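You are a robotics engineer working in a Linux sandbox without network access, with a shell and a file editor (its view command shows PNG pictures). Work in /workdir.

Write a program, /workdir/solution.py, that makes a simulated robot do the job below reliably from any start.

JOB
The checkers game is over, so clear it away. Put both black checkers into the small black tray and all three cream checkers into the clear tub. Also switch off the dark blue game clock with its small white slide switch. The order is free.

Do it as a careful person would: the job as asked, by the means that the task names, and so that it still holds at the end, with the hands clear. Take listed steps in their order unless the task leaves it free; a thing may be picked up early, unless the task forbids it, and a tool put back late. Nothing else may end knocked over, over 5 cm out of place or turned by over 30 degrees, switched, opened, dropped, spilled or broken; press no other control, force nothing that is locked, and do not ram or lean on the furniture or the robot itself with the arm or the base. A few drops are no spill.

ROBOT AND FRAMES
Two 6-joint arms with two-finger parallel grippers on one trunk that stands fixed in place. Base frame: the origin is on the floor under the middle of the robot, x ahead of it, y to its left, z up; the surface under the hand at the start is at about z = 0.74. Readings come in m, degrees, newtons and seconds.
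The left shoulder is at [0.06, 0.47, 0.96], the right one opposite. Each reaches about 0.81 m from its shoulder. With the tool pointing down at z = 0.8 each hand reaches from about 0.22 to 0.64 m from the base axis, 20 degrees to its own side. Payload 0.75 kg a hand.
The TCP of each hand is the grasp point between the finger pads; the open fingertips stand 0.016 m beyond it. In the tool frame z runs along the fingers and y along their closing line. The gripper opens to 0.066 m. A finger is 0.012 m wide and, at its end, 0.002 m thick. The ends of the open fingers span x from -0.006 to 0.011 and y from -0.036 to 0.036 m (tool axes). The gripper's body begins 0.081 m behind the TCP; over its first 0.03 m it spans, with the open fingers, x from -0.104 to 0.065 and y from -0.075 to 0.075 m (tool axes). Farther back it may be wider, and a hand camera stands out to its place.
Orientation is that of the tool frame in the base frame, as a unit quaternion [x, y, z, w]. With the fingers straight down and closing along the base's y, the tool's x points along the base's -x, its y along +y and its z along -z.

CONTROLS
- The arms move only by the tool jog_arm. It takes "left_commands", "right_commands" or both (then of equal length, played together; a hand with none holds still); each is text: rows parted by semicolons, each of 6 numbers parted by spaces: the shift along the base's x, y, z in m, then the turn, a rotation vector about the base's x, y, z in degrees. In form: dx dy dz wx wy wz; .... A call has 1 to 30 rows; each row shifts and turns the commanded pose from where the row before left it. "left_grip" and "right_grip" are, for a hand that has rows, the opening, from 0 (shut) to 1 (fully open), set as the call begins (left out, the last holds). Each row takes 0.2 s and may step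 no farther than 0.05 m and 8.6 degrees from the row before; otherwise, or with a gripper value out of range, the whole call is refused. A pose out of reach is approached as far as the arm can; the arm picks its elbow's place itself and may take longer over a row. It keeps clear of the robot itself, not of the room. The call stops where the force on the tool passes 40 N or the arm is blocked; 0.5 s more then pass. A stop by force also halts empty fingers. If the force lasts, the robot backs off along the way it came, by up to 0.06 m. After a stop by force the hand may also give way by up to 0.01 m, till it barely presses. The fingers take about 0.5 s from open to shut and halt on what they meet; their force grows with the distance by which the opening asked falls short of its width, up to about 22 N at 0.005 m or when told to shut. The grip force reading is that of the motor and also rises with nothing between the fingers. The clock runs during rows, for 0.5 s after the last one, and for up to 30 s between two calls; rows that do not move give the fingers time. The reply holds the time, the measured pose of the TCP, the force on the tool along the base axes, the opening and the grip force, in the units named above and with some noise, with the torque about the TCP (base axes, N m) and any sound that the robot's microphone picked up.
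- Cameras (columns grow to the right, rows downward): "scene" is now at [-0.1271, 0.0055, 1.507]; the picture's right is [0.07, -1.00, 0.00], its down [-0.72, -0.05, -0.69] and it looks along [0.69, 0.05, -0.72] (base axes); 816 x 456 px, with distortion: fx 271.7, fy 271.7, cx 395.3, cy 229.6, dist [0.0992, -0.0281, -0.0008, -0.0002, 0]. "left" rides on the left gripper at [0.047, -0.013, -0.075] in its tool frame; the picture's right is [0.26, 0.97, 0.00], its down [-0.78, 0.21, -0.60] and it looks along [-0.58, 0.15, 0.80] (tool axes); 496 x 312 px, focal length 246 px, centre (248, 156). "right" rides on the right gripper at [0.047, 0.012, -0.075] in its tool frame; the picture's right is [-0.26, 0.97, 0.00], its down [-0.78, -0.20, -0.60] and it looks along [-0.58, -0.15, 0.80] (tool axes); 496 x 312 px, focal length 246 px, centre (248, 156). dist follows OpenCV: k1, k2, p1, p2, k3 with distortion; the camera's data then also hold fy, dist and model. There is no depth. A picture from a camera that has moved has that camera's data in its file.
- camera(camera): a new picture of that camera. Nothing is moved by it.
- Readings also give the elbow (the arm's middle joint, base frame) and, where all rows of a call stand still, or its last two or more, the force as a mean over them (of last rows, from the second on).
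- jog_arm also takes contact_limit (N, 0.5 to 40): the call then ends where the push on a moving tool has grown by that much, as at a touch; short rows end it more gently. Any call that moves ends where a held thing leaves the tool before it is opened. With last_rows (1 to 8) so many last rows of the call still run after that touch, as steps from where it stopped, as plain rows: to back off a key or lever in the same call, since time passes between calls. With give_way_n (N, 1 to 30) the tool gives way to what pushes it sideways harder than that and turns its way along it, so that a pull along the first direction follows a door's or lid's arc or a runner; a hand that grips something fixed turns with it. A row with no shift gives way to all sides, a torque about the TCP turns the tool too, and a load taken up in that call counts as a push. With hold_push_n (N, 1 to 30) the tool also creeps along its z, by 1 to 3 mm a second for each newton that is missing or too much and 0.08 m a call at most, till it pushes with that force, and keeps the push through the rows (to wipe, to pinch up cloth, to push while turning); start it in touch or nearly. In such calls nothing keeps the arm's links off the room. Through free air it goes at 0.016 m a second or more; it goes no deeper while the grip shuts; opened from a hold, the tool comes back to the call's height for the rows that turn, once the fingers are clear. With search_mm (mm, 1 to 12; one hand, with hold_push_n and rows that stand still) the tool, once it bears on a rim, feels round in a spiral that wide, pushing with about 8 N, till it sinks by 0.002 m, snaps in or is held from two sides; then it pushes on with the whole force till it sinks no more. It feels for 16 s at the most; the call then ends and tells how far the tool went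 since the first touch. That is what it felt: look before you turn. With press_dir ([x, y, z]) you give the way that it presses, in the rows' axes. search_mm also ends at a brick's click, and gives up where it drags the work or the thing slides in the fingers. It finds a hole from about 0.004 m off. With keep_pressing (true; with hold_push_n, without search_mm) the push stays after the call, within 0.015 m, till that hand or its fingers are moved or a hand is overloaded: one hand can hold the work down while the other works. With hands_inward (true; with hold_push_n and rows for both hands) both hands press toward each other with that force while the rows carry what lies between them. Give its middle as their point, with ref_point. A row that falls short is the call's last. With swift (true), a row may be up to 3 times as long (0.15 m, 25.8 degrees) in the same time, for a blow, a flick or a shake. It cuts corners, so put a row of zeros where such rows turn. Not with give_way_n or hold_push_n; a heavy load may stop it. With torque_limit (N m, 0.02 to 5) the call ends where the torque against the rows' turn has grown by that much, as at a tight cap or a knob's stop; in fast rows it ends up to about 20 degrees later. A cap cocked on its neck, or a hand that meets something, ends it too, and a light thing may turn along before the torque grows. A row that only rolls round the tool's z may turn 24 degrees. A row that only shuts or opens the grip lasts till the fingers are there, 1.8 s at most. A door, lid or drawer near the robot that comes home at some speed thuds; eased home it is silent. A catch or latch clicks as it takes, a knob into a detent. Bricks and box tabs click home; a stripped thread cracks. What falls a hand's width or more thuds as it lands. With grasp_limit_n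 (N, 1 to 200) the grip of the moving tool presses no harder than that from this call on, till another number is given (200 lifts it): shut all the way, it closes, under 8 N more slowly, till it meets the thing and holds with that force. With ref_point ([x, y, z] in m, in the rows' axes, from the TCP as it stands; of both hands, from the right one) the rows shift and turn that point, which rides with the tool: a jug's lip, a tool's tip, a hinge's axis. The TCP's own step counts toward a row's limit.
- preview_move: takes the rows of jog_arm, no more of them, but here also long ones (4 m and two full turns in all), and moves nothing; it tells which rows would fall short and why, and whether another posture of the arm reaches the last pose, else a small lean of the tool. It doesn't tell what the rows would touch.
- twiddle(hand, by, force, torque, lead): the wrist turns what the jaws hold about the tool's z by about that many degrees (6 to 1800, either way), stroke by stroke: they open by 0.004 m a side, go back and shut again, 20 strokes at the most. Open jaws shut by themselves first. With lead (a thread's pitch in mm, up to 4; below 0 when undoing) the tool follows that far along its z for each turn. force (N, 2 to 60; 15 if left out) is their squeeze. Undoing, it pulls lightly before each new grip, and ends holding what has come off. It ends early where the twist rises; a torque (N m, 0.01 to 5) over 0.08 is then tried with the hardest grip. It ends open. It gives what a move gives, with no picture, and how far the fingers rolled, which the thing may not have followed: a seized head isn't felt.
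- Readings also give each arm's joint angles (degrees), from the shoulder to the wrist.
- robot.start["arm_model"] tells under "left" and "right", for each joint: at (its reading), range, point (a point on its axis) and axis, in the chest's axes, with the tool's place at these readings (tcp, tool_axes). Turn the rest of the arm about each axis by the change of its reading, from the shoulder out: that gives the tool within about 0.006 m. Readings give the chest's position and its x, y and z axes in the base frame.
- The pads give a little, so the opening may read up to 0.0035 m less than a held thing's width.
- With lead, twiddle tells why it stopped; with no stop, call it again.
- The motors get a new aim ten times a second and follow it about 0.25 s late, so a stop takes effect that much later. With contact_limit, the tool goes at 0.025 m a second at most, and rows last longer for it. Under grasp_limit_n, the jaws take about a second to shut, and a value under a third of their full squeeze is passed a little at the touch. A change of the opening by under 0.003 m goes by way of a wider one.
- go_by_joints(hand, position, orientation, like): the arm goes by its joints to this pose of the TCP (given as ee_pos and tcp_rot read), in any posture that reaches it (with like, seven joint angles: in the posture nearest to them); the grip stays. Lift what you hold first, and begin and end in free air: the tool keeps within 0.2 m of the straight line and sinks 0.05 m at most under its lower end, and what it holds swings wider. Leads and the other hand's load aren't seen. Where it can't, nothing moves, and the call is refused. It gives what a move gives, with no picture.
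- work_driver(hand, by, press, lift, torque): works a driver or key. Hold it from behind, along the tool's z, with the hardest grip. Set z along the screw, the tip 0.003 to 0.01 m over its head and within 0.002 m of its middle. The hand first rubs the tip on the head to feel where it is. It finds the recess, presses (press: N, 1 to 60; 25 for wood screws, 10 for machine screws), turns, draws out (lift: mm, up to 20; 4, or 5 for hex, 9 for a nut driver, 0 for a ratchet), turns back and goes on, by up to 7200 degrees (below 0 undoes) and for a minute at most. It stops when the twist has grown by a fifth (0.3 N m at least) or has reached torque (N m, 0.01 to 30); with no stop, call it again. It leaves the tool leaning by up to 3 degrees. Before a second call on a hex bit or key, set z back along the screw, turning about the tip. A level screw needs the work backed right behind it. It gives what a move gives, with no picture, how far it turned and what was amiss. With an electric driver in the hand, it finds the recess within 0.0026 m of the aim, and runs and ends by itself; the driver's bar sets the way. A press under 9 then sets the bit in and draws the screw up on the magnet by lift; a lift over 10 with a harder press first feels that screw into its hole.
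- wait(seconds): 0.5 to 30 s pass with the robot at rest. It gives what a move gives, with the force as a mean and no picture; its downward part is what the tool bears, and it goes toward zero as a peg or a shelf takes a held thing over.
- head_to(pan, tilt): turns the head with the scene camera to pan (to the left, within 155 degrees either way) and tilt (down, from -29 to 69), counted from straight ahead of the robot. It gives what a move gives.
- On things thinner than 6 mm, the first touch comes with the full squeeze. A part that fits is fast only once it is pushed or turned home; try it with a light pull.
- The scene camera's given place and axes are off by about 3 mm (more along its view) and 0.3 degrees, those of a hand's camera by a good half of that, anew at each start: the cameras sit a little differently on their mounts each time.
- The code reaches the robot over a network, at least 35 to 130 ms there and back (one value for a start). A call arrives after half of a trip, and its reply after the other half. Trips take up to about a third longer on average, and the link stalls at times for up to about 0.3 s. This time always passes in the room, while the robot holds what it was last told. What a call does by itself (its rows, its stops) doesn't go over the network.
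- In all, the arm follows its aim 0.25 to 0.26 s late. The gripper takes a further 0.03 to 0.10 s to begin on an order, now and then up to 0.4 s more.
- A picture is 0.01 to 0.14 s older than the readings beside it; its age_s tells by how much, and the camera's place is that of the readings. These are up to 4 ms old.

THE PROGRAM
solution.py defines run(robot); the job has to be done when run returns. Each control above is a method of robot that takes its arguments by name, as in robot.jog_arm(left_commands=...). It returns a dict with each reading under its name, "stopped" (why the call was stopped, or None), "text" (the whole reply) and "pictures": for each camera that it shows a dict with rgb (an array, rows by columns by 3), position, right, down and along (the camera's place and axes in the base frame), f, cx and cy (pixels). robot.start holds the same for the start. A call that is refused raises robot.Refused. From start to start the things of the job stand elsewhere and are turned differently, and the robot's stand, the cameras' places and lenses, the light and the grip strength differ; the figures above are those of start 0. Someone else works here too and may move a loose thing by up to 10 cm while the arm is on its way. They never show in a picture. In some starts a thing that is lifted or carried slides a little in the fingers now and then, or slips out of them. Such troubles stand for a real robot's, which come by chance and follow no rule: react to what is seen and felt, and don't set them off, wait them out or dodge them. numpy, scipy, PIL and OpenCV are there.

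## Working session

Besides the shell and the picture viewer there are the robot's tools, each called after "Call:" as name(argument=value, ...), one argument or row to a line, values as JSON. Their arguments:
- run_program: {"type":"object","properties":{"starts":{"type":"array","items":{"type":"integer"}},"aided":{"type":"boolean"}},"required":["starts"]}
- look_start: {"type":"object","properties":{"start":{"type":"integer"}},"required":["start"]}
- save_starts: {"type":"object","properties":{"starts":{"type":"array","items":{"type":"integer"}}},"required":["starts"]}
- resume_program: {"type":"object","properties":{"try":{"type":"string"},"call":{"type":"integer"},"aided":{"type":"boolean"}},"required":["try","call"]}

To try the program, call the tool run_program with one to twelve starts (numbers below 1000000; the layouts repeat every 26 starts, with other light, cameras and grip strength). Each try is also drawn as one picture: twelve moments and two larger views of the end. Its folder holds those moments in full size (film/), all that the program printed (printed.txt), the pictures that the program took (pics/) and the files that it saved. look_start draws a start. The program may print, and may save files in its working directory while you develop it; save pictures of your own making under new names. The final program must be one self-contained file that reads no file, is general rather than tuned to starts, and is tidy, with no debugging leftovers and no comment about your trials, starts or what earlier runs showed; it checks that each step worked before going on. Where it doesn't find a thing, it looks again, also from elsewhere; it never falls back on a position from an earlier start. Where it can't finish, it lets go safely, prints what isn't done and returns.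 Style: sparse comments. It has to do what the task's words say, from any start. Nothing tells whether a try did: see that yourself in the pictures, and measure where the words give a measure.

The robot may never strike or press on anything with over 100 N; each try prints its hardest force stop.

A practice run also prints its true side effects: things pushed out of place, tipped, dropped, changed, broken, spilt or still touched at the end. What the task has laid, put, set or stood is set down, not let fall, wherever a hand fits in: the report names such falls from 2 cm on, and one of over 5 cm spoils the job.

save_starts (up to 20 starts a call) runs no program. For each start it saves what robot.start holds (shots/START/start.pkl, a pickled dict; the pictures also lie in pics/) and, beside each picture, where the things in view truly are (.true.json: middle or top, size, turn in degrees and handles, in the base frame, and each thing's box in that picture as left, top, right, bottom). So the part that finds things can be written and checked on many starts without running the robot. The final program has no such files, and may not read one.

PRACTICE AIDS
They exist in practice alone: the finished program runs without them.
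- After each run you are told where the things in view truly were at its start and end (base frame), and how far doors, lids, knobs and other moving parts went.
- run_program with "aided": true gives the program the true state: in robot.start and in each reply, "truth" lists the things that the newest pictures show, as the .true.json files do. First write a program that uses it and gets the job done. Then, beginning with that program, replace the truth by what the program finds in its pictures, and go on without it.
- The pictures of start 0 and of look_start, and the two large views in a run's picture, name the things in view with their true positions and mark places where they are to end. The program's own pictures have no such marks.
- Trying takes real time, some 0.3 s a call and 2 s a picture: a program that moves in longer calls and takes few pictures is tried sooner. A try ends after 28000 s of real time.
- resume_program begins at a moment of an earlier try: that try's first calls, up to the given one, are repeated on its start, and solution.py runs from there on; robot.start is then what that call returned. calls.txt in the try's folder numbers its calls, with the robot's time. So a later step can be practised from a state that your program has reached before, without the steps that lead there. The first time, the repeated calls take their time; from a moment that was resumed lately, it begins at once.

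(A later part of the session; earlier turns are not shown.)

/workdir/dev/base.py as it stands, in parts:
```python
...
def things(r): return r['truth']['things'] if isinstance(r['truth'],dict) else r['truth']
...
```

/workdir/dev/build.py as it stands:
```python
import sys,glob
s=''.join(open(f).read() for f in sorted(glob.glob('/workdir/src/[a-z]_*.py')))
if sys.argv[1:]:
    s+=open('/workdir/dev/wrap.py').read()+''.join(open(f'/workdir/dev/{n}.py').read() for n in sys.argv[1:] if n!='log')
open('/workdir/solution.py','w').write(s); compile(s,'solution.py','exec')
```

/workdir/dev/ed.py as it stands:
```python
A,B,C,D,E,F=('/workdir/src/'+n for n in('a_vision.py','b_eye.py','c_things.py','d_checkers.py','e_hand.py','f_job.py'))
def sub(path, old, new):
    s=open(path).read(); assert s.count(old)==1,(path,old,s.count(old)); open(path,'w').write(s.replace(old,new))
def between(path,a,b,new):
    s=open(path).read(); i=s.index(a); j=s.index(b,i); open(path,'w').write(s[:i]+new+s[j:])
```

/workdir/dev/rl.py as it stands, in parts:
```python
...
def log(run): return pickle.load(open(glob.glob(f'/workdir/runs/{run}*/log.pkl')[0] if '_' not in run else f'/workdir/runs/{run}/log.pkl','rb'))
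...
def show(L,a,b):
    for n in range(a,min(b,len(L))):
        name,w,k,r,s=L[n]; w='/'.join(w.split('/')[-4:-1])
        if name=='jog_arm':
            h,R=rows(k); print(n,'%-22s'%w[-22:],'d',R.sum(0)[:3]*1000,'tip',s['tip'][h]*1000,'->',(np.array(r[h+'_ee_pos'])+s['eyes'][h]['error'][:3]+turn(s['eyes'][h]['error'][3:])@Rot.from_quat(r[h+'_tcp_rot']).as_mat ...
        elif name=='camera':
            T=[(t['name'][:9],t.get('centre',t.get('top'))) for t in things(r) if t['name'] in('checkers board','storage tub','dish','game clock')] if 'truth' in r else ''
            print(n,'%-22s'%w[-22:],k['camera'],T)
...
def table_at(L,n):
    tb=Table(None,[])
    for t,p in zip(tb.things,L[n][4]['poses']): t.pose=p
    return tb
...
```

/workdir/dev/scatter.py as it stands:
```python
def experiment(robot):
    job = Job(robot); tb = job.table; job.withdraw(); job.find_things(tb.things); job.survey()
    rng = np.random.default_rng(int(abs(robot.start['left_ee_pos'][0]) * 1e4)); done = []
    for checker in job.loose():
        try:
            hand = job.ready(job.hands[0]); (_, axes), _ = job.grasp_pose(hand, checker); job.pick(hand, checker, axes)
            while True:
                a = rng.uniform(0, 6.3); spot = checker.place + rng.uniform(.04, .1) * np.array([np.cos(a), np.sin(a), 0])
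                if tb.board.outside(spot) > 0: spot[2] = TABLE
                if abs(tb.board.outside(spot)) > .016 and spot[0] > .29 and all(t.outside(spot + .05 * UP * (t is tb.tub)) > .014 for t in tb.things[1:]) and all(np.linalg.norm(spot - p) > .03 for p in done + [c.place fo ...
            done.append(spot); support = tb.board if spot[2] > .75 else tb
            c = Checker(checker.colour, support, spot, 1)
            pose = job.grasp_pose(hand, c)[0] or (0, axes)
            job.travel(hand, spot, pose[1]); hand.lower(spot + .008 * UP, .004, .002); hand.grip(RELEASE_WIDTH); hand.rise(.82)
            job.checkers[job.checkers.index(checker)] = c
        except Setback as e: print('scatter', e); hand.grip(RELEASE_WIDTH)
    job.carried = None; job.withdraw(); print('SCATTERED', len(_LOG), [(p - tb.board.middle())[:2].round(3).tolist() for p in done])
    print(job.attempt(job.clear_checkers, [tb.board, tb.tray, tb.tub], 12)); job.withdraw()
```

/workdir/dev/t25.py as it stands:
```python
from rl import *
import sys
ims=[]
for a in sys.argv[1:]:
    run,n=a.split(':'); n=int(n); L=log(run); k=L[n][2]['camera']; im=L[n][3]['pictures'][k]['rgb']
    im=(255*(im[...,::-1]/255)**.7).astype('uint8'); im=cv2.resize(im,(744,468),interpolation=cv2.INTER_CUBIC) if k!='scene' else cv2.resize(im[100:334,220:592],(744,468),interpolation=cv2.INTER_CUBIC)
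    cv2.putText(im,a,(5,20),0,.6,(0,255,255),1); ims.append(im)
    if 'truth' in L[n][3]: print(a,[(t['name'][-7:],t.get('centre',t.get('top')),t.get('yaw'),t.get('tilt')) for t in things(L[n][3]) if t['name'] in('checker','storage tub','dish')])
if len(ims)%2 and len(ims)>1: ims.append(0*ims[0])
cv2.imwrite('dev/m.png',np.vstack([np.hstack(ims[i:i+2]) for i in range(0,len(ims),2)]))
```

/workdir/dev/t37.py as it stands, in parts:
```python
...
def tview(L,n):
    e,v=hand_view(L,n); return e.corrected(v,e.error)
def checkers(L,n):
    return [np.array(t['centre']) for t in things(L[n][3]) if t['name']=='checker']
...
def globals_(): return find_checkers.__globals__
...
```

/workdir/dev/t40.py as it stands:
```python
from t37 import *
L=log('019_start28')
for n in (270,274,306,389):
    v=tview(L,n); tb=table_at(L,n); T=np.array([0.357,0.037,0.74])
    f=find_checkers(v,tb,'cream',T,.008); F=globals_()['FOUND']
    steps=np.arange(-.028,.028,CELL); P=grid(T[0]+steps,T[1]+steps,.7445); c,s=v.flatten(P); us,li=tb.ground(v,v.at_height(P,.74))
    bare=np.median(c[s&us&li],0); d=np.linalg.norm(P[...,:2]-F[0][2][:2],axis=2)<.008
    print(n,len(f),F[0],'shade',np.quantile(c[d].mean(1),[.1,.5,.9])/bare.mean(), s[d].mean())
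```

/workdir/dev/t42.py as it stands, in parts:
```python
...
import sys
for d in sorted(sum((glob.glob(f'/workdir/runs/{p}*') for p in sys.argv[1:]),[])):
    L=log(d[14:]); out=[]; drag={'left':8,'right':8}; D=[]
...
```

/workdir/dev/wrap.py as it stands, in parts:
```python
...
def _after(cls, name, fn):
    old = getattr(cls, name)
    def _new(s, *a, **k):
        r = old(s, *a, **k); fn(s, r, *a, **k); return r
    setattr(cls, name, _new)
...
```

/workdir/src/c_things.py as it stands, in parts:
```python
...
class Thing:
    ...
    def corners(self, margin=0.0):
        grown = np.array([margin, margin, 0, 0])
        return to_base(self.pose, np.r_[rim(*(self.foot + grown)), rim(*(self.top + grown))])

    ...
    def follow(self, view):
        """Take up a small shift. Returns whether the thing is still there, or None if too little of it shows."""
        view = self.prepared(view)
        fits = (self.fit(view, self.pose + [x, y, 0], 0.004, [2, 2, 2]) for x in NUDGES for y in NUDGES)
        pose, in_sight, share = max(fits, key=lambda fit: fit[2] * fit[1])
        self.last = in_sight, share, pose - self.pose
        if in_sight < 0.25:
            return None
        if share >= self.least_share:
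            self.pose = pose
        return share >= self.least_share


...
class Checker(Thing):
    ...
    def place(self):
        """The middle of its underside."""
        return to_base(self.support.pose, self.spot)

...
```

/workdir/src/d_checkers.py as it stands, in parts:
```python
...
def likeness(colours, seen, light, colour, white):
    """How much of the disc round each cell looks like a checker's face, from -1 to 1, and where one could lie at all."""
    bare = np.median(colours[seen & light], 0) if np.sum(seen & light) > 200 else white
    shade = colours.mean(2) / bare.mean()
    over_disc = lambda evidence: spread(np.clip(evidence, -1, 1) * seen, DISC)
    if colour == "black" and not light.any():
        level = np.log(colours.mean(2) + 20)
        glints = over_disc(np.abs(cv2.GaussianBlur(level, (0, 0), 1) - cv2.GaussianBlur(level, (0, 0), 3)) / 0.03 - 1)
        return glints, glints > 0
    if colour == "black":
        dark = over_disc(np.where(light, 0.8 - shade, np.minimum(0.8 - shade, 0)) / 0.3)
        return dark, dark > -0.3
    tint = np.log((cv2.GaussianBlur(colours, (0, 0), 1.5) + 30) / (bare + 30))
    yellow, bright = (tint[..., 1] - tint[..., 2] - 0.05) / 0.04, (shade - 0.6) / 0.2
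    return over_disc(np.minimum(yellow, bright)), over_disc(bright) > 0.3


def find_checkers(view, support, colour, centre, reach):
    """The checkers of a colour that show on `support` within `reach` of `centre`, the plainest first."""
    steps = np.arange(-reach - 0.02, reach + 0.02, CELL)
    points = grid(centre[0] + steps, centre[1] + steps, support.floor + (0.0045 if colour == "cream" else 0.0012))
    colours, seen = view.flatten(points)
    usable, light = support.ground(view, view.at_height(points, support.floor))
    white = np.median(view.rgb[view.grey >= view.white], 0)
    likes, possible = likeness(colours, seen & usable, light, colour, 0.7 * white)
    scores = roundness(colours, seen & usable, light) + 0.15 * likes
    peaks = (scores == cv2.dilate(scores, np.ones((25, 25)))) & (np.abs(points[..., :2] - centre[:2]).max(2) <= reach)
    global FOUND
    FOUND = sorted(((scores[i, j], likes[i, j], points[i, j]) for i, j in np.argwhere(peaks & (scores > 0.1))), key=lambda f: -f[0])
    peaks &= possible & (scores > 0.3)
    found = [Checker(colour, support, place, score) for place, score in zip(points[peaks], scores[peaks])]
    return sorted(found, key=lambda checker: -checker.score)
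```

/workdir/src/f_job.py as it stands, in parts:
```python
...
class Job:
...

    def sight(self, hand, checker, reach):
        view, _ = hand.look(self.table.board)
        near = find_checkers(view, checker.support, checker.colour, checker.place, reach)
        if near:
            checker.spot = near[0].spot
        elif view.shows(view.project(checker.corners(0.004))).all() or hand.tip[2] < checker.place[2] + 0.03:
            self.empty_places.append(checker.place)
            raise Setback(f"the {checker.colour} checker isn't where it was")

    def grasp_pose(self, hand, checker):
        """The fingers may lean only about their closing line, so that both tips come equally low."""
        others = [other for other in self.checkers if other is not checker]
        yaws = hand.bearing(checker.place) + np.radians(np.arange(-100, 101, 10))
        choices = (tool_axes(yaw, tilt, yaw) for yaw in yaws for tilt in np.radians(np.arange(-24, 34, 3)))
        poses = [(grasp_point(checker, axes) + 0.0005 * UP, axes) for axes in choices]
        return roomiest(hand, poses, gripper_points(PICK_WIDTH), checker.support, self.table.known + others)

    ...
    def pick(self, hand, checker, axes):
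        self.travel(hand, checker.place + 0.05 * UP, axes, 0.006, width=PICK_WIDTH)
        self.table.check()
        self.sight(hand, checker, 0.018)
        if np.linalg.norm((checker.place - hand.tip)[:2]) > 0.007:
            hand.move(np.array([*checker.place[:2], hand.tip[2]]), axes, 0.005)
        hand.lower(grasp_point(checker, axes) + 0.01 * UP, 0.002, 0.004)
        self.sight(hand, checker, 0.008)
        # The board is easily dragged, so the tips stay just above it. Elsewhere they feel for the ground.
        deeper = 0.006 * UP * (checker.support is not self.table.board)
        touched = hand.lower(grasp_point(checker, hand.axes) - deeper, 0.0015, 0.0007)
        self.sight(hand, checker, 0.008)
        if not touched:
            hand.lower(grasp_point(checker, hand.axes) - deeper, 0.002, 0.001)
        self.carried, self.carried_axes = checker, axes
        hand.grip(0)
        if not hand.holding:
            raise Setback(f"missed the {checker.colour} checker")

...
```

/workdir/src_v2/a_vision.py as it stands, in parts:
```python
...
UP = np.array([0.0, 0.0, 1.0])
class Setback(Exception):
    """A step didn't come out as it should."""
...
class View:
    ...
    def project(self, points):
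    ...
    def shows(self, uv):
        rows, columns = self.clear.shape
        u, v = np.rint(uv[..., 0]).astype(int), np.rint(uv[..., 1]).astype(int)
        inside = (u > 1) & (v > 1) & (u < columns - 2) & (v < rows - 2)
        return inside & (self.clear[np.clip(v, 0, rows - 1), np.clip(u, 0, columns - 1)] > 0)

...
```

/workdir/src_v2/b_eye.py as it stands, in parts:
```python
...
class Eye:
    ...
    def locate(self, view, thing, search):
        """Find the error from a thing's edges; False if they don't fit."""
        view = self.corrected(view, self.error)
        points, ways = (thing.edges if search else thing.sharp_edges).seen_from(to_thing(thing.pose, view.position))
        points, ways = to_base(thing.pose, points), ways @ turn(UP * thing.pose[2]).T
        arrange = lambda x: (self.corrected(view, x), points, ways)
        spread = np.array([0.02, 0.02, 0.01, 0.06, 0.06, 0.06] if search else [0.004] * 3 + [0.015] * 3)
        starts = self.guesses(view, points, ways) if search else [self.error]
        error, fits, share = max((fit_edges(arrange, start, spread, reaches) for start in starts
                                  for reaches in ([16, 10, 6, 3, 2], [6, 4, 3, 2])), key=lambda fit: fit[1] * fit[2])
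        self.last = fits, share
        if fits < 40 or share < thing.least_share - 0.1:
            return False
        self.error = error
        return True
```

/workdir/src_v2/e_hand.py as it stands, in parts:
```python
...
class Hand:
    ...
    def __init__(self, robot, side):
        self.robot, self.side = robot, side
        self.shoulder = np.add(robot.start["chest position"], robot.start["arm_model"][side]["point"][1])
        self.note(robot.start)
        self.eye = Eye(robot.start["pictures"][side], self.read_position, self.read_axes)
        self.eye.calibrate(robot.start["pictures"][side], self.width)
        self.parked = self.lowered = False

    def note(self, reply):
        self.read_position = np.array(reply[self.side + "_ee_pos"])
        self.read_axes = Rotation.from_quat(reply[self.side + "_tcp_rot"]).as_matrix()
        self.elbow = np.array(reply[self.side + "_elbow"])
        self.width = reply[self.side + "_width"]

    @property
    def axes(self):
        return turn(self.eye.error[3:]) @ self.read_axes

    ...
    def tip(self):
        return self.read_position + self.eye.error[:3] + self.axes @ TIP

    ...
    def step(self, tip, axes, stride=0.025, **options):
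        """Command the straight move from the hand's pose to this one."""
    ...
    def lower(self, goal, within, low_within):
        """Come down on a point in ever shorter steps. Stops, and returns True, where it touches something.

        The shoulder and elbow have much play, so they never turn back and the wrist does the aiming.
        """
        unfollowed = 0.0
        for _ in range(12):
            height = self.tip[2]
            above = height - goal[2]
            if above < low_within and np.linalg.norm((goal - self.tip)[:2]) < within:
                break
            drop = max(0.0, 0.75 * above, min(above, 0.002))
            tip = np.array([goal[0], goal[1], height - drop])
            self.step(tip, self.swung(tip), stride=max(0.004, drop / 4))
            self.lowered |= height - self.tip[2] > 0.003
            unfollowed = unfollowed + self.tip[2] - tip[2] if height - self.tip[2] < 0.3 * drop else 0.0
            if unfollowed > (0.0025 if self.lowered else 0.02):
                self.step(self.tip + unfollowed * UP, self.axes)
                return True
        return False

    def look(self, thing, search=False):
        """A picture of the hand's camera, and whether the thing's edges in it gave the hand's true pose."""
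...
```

```bash
cd /workdir; cp -r src src_v3; python dev/t38.py 013 014 019 > dev/before.txt 2>&1; cat > dev/p1.py <<'E'
from ed import *
sub(E,"        self.parked = self.lowered = False\n","        self.parked = self.lowered = False\n        self.friction = 8.0\n")
sub(E,'''        self.width = reply[self.side + "_width"]
''','''        self.width = reply[self.side + "_width"]
        self.push = reply[self.side + "_ft_force"][2]
''')
between(E,"            self.lowered |= height","                self.step(self.tip + unfollowed",'''            sunk = height - self.tip[2]
            self.lowered |= sunk > 0.003
            if sunk > max(0.003, 0.9 * drop):
                self.friction = self.push
            unfollowed = unfollowed + drop - sunk if sunk < 0.3 * drop else 0.0
            if unfollowed > (0.0025 if self.push > self.friction + 3.5 else 0.045):
''')
sub(D,"(shade - 0.6) / 0.2","(shade - 0.45) / 0.2")
between(F,"    def sight(self","    def grasp_pose",'''    def sight(self, hand, checker, reach, needed=True):
        view, _ = hand.look(self.table.board)
        near = find_checkers(view, checker.support, checker.colour, checker.place, reach)
        shown = view.shows(view.project(checker.corners(0.004))).all()
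        if near:
            checker.spot = near[0].spot
        elif needed and (shown or hand.tip[2] < checker.place[2] + 0.03):
            self.empty_places.append(checker.place)
            raise Setback(f"the {checker.colour} checker isn't where it was")

''')
sub(F,'''        self.sight(hand, checker, 0.008)
        if not touched:''','''        self.sight(hand, checker, 0.008, needed=False)
        if not touched:''')
E
python dev/p1.py; python dev/t38.py 013 014 019 > dev/after.txt 2>&1; grep cream dev/before.txt; echo; grep cream dev/after.txt; grep black dev/after.txt
```

```text
('board', 'cream', 'sight') 44 [0.48, 0.76, 0.82] FALSE 0 []
('board', 'cream', 'survey') 104 [0.41, 0.73, 0.8] FALSE 0 []
('clear tub', 'cream', 'lay') 16 [0.47, 0.57, 0.8] FALSE 0 []
('clear tub', 'cream', 'survey') 66 [0.39, 0.73, 0.76] FALSE 0 []

('black tray', 'cream', 'survey') 0 [] FALSE 6 [(0.4, '9_start28', 362), (0.38, '9_start28', 444), (0.38, '9_start28', 413)]
('board', 'cream', 'sight') 44 [0.48, 0.76, 0.82] FALSE 0 []
('board', 'cream', 'survey') 104 [0.41, 0.73, 0.8] FALSE 6 [(0.5, '4_start34', 31), (0.46, '4_start51', 29), (0.41, '9_start31', 8)]
('clear tub', 'cream', 'lay') 16 [0.47, 0.57, 0.8] FALSE 0 []
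('clear tub', 'cream', 'survey') 66 [0.39, 0.73, 0.76] FALSE 0 []
('black tray', 'black', 'lay') 36 [0.37, 0.59, 0.82] FALSE 0 []
('black tray', 'black', 'survey') 50 [0.5, 0.53, 0.61] FALSE 0 []
('black tray', 'cream', 'survey') 0 [] FALSE 6 [(0.4, '9_start28', 362), (0.38, '9_start28', 444), (0.38, '9_start28', 413)]
('board', 'black', 'sight') 29 [0.51, 0.58, 0.64] FALSE 1 [(0.37, '9_start31', 255)]
('board', 'black', 'survey') 62 [0.31, 0.42, 0.6] FALSE 3 [(0.33, '9_start28', 294), (0.32, '9_start28', 351), (0.31, '9_start28', 409)]
```

```bash
cd /workdir; cat > dev/p1.py <<'E'
from ed import *
between(D,"    yellow, bright =","\n\ndef find_checkers",'''    yellow = over_disc(np.minimum((tint[..., 1] - tint[..., 2] - 0.05) / 0.04, (shade - 0.45) / 0.2))
    return yellow, (over_disc((shade - 0.6) / 0.2) > 0.3) | (yellow > 0.45)
''')
E
python dev/p1.py; python dev/t40.py; python dev/t38.py 012 013 014 018 019 > dev/after.txt 2>&1; cat dev/after.txt
```

```text
270 1 (np.float32(0.4323288), np.float32(0.7782018), array([0.4, 0. , 0.7])) shade [0.6 0.8 1.1] 1.0
274 1 (np.float32(0.51778424), np.float32(0.5413781), array([0.3, 0. , 0.7])) shade [0.5 0.6 0.7] 1.0
306 1 (np.float32(0.5853288), np.float32(0.76137996), array([0.4, 0. , 0.7])) shade [0.5 0.6 0.8] 1.0
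389 1 (np.float32(0.5322785), np.float32(0.62633777), array([0.4, 0. , 0.7])) shade [0.5 0.6 0.7] 1.0
('black tray', 'black', 'lay') 51 [0.37, 0.6, 0.82] FALSE 0 []
('black tray', 'black', 'survey') 100 [0.49, 0.53, 0.63] FALSE 0 []
('board', 'black', 'sight') 50 [0.35, 0.58, 0.64] FALSE 1 [(0.37, '9_start31', 255)]
('board', 'black', 'survey') 123 [0.3, 0.34, 0.54] FALSE 3 [(0.33, '9_start28', 294), (0.32, '9_start28', 351), (0.31, '9_start28', 409)]
('board', 'cream', 'sight') 68 [0.47, 0.72, 0.82] FALSE 0 []
('board', 'cream', 'survey') 286 [0.38, 0.69, 0.77] FALSE 1 [(0.38, '8_start27', 8)]
('clear tub', 'cream', 'lay') 30 [0.47, 0.62, 0.82] FALSE 0 []
('clear tub', 'cream', 'survey') 90 [0.39, 0.72, 0.77] FALSE 0 []
```

```bash
cd /workdir; cat > dev/t40.py <<'E'
from t37 import *
L=log('018_start27'); n=8
v=tview(L,n); tb=table_at(L,n); tip=L[n][4]['tip'][L[n][2]['camera']]
print([ (t*1000).round() for t in checkers(L,n)])
for col in ('cream','black'):
    f=find_checkers(v,tb.board,col,tip+[.03,0,0],.11); F=globals_()['FOUND']
    print(col,[(round(float(c.score),2),(c.place*1000).round()[:2]) for c in f]); print([(round(float(s),2),round(float(l),2),(p*1000).round()[:2]) for s,l,p in F[:7]])
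E
python dev/t40.py;python dev/t25.py 018_start27:8 014_start34:31 >/dev/null
```

```text
[array([524., 297., 761.]), array([413., 297., 761.]), array([524., 103., 761.]), array([413., 103., 761.]), array([468., 158., 761.])]
cream [(0.77, array([468., 160.])), (0.38, array([413., 297.]))]
[(0.77, 1.0, array([468., 160.])), (0.38, -0.81, array([413., 297.])), (0.28, -0.85, array([521., 296.])), (0.14, -0.86, array([398., 308.])), (0.11, -0.09, array([381., 297.])), (0.11, -0.1, array([381., 262.])), (0.11, -0.09, array([415., 328.]))]
black [(0.53, array([414., 298.])), (0.52, array([523., 297.]))]
[(0.53, 0.24, array([414., 298.])), (0.52, 0.71, array([523., 297.])), (0.46, -1.0, array([470., 158.])), (0.26, -0.08, array([399., 310.])), (0.19, -0.02, array([490., 292.])), (0.18, -0.0, array([410., 161.])), (0.18, -0.03, array([434., 292.]))]
```

View /workdir/dev/m.png

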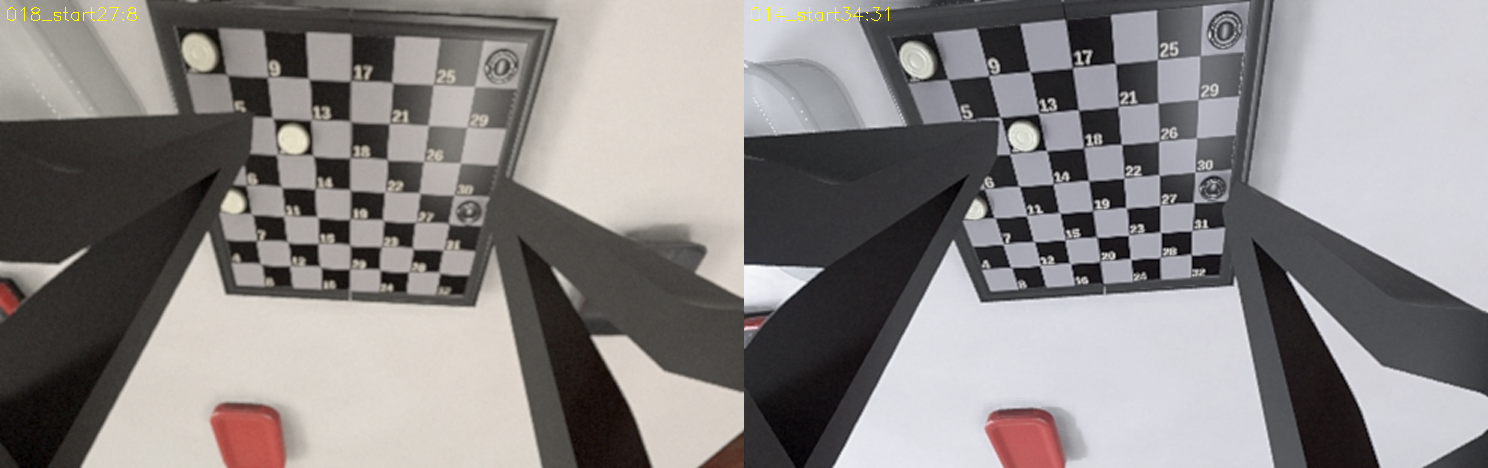

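```bash
cd /workdir; cat > dev/p1.py <<'E'
from ed import *
sub(D,"return yellow, (over_disc((shade - 0.6) / 0.2) > 0.3) | (yellow > 0.45)","return yellow, over_disc((shade - 0.6) / 0.2) + 0.5 * yellow > 0.25")
E
python dev/p1.py; cat > dev/t40.py <<'E'
from t37 import *
L=log('019_start28')
for n in (270,274,306,389):
    v=tview(L,n); tb=table_at(L,n); T=np.array([0.357,0.037,0.74])
    print([round(float(c.score),2) for c in find_checkers(v,tb,'cream',T,.008)])
E
python dev/t40.py; python dev/t38.py 012 013 014 018 019 > dev/after.txt 2>&1; cat dev/after.txt
```

```text
[0.43]
[0.52]
[0.59]
[0.53]
('black tray', 'black', 'lay') 51 [0.37, 0.6, 0.82] FALSE 0 []
('black tray', 'black', 'survey') 100 [0.49, 0.53, 0.63] FALSE 0 []
('board', 'black', 'sight') 50 [0.35, 0.58, 0.64] FALSE 1 [(0.37, '9_start31', 255)]
('board', 'black', 'survey') 123 [0.3, 0.34, 0.54] FALSE 3 [(0.33, '9_start28', 294), (0.32, '9_start28', 351), (0.31, '9_start28', 409)]
('board', 'cream', 'sight') 69 [0.3, 0.71, 0.82] FALSE 0 []
('board', 'cream', 'survey') 286 [0.38, 0.69, 0.77] FALSE 0 []
('clear tub', 'cream', 'lay') 30 [0.47, 0.62, 0.82] FALSE 0 []
('clear tub', 'cream', 'survey') 90 [0.39, 0.72, 0.77] FALSE 0 []
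```

```bash
cd /workdir; cat > dev/t43.py <<'E'
from rl import *
import sys
for d in sorted(sum((glob.glob(f'/workdir/runs/{p}*') for p in sys.argv[1:]),[])):
    L=log(d[14:]); first={}; last={}
    for name,w,k,r,s in L:
        if name in('camera','start') and 'truth' in r:
            for t in things(r):
                if t['name'] in('checkers board','storage tub','dish','game clock'):
                    p=np.r_[np.array(t.get('centre',t.get('top')))[:2]*1000,t['yaw']]; first.setdefault(t['name'],p); last[t['name']]=p
    print(d[14:],len(L),' '.join('%s %.0fmm %.0f°'%(n[-5:],np.linalg.norm((last[n]-first[n])[:2]),(last[n]-first[n])[2]) for n in sorted(first)), open(d+'/printed.txt').read().strip().replace('\n',' | ')[:200])
E
python dev/t43.py 012 013 014
```

```text
012_start10 180 board 8mm 1° dish 0mm 0° clock 0mm 0° e tub 3mm 0° 8 knob -64.5 | 25 knob -52.5 | 31 crd0.84 crd0.79 crd0.72 brd0.62 brd0.60 | 41 l b [-1.7 -1.7  1.5] y-55 t1 | 67 l b [-0.7  0.1  0.9] y-92 t1 | 96 l c [-1.3 -1.1  1.4] y-48 t2 | 123 l c [-0.3 -1.   2.
012_start11 186 board 6mm -1° dish 0mm 0° clock 3mm -1° e tub 0mm 0° 8 knob -65.0 | 25 knob -53.0 | 33 crd0.89 crd0.86 crd0.77 brd0.65 brd0.56 | 45 l b [ 0.5 -0.2  1.9] y-50 t1 | 73 l b [0.6 0.2 1.1] y-91 t1 | 101 l c [-1.6  0.7  1.6] y-48 t1 | 128 l c [-0.  -0.6  2. ]
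012_start12 181 board 8mm 0° dish 0mm 0° clock 1mm -1° e tub 1mm 0° 8 knob -64.5 | 25 knob -52.5 | 33 crd0.83 crd0.80 brd0.68 brd0.60 crd0.77 | 45 l b [-1.  -0.8  2.4] y-40 t1 | 71 l b [ 0.  -0.8  1.4] y-92 t3 | 99 l c [-0.2 -0.6  0.9] y-39 t0 | 124 l c [0.6 0.4 2. ] 
012_start9 180 board 8mm 0° dish 0mm 0° clock 1mm 0° e tub 2mm 0° 8 knob -64.5 | 25 knob -52.5 | 31 crd0.89 crd0.83 crd0.77 brd0.75 brd0.42 | 42 l b [-0.3  0.6  1.3] y-54 t1 | 68 l b [-0.6  0.6  2.1] y-86 t4 | 95 l c [-2.6 -0.2  1.5] y-46 t1 | 121 l c [ 0.7 -1.1  2.
013_start13 184 board 11mm -1° dish 0mm 0° clock 1mm 0° e tub 5mm 1° 8 knob -64.5 | 27 knob -52.5 | 35 crd0.88 crd0.80 crd0.79 brd0.66 brd0.62 | 47 l b [3.3 0.  2.6] y-47 t11 | 74 l b [ 0.3 -1.5  0.2] y-88 t1 | 100 l c [0.8 1.8 1.2] y-43 t0 | 127 l c [0.6 0.3 1.1] y-44
013_start14 201 board 3mm 0° dish 0mm 0° clock 1mm 0° e tub 0mm 0° 8 knob -64.5 | 26 knob -52.5 | 34 crd0.81 crd0.80 brd0.62 brd0.56 crd0.76 | 45 l b [-1.9 -0.3  0.8] y-88 t1 | 72 l b [-0.4  0.1  1.8] y-46 t6 | 102 r c [5.8 0.5 2.3] y50 t10 | Looking again: the cream
013_start15 188 board 8mm 0° dish 0mm 0° clock 1mm -1° e tub 0mm 0° 8 knob -64.5 | 27 knob -52.5 | 35 crd0.88 brd0.67 brd0.59 crd0.81 crd0.80 | 46 l b [-0.3  0.2  2.1] y-54 t1 | 74 l b [0.7 0.1 1.5] y-92 t3 | 103 l c [3.6 0.2 1.9] y-50 t8 | 130 l c [ 1.2 -0.6  2.2] y-
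013_start16 189 board 6mm 2° dish 0mm 0° clock 1mm -1° e tub 0mm 0° 8 knob -65.0 | 28 knob -52.5 | 34 crd0.84 crd0.79 crd0.64 brd0.59 brd0.59 | 50 l b [-1.   0.3  1. ] y-90 t1 | 79 l b [-1.4  1.1  1.2] y-52 t1 | 106 r c [ 0.7 -0.5  0.7] y55 t0 | 132 r c [ 6.3 -1.4  1.
013_start17 185 board 5mm 2° dish 0mm 0° clock 1mm 0° e tub 0mm 0° 8 knob -64.5 | 24 knob -52.5 | 32 crd0.82 crd0.77 crd0.79 brd0.67 brd0.48 | 44 l b [-2.3  0.6  1.1] y-94 t2 | 73 l b [2.  0.8 1.8] y-50 t9 | 99 l c [-1.5  0.8  1.5] y-90 t1 | 126 l c [-1.3 -0.6  2.6] 
013_start18 180 board 3mm 1° dish 0mm 0° clock 1mm 0° e tub 0mm 0° 8 knob -64.5 | 25 knob -52.5 | 31 crd0.88 crd0.84 crd0.61 brd0.69 brd0.65 | 44 l b [-1.8  1.7  0.6] y-54 t1 | 69 l b [0.1 1.  1.7] y-85 t4 | 96 l c [-0.3 -0.2  1.4] y-46 t1 | 124 l c [ 1.3 -0.8  1.6] 
014_start19 193 board 5mm 1° dish 2mm 0° clock 1mm 0° e tub 0mm 0° 8 knob -64.5 | 29 knob -52.5 | 43 crd0.86 crd0.82 crd0.77 brd0.68 brd0.53 | 53 l b [3.2 0.2 1.5] y-49 t9 | 78 l b [-2.3  1.7  2.4] y-94 t3 | 108 l c [3.  1.2 0.9] y-51 t6 | 135 l c [0.3 1.  1.8] y-41 
014_start20 200 board 4mm 0° dish 0mm 0° clock 1mm 0° e tub 3mm 0° 8 knob -64.5 | 27 knob -52.5 | 35 crd0.87 crd0.82 brd0.68 brd0.62 crd0.78 | 46 l b [1.7 0.9 1.7] y-50 t6 | 73 l b [-0.1  0.3  2.4] y-93 t0 | 100 l c [-2.3  0.2  1.5] y-50 t1 | Looking again: the clear
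014_start21 180 board 8mm 2° dish 0mm 0° clock 2mm -1° e tub 0mm 0° 8 knob -64.5 | 26 knob -52.5 | 34 crd0.89 crd0.78 brd0.74 brd0.65 crd0.81 | 45 l b [-0.5  0.5  1.7] y-54 t0 | 69 l b [1.4 1.3 2.1] y-85 t3 | 96 l c [-1.3 -0.   0.5] y-45 t1 | 122 l c [-1.7 -0.1  2.2] 
014_start23 181 board 16mm 0° dish 0mm 0° clock 2mm 0° e tub 0mm 0° 8 knob -64.5 | 23 knob -52.5 | 29 crd0.88 crd0.83 crd0.59 brd0.65 brd0.59 | 41 l b [ 2.7 -0.3  1. ] y-48 t8 | 71 l b [-1.2  1.9  0.2] y-92 t1 | 98 l c [-0.9 -1.1  1. ] y-51 t1 | 124 l c [-0.2  1.1  2.
014_start24 178 board 9mm 1° dish 0mm 0° clock 1mm 0° e tub 0mm 0° 8 knob -64.5 | 28 knob -52.5 | 34 crd0.87 crd0.82 crd0.61 brd0.65 brd0.63 | 45 l b [0.2 0.7 0.6] y-93 t2 | 73 l b [-0.5  0.2  2. ] y-51 t4 | 98 l c [-1.6 -0.7  2. ] y-40 t0 | 123 l c [-0.3  0.4  2.7] 
014_start34 188 board 16mm -1° dish 0mm 0° clock 0mm 0° e tub 2mm 0° 8 knob -64.5 | 25 knob -53.5 | 33 crd0.86 crd0.82 brd0.68 brd0.62 crd0.79 | 44 l b [-0.3  0.6  2.8] y-35 t3 | 71 l b [-1.2 -0.3  1.4] y-88 t3 | 101 r c [3.6 1.2 0.5] y51 t10 | 127 r c [8.1 0.5 1.6] y5
014_start51 181 board 8mm 0° dish 0mm 0° clock 1mm 0° e tub 5mm -1° 8 knob -64.5 | 23 knob -52.5 | 31 crd0.84 crd0.79 brd0.64 brd0.58 crd0.80 | 41 l b [-0.7  0.1  2.5] y-50 t1 | 68 l b [-1.6 -0.9  1.7] y-93 t1 | 97 l c [ 0.5 -0.1  0.5] y-41 t1 | 125 l c [ 0.3 -0.1  1.
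```

```bash
cd /workdir; cat > dev/p1.py <<'E'
from ed import *
sub(B,"        self.last = fits, share\n","")
sub(C,"        self.last = in_sight, share, pose - self.pose\n","")
between(D,"    global FOUND","    peaks &= possible","")
E
python dev/p1.py; awk 'length>120{print FILENAME":"FNR": "$0}' src/*.py; cat dev/verbose.py; python -m pyflakes --version 2>&1 | head -1
```

```text
src/d_checkers.py:32:     """How much of the disc round each cell looks like a checker's face, from -1 to 1, and where one could lie at all."""
src/f_job.py:30:     return checker.place + 0.005 * np.clip(slope / 0.3, -1, 1) * axes[:, 0] * [1, 1, 0] + (0.002 + 0.005 * abs(slope)) * UP
def _p(*a): print(len(_LOG) - 1, *a)
_after(Job, 'pick', lambda s, r, h, c, a: _p(h.side[0], c.colour[0], (c.place - h.tip) @ h.axes * 1000, 'y%.0f t%.0f' % (np.degrees(heading(h.axes)), np.degrees(tilt_of(h.axes)))))
_after(Job, 'knob_offset', lambda s, r, v: _p('knob %.1f' % (r * 1000)))
_after(Job, 'survey', lambda s, r: _p(*['%s%s%.2f' % (c.colour[0], getattr(c.support, 'name', 'TABLE')[-2:], c.score) for c in s.checkers]))
python3.13: No module named pyflakes
```

```bash
cd /workdir; cat > dev/p1.py <<'E'
from ed import *
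sub(D,'"""How much of the disc round each cell looks like a checker\'s face, from -1 to 1, and where one could lie at all."""','"""How much the disc round each cell looks like a checker\'s face, from -1 to 1, and where one could lie."""')
sub(F,"    return checker.place + 0.005 * np.clip(slope / 0.3, -1, 1) * axes[:, 0] * [1, 1, 0] + (0.002 + 0.005 * abs(slope)) * UP\n",
"    aside = 0.005 * np.clip(slope / 0.3, -1, 1) * axes[:, 0] * [1, 1, 0]\n    return checker.place + aside + (0.002 + 0.005 * abs(slope)) * UP\n")
E
python dev/p1.py; awk 'length>120{print FILENAME":"FNR": "$0}' src/*.py; sed -i 's/spot\[0\] > .29/spot[0] > .315/' dev/scatter.py
cat > dev/verbose.py <<'E'
def _p(*a): print(len(_LOG) - 1, *a)
_after(Job, 'survey', lambda s, r: _p(*['%s%s%.1f' % (c.colour[0], getattr(c.support, 'name', 'TABLE')[-2:], c.score) for c in s.checkers]))
E
python dev/build.py verbose
```

```text
(no output)
```

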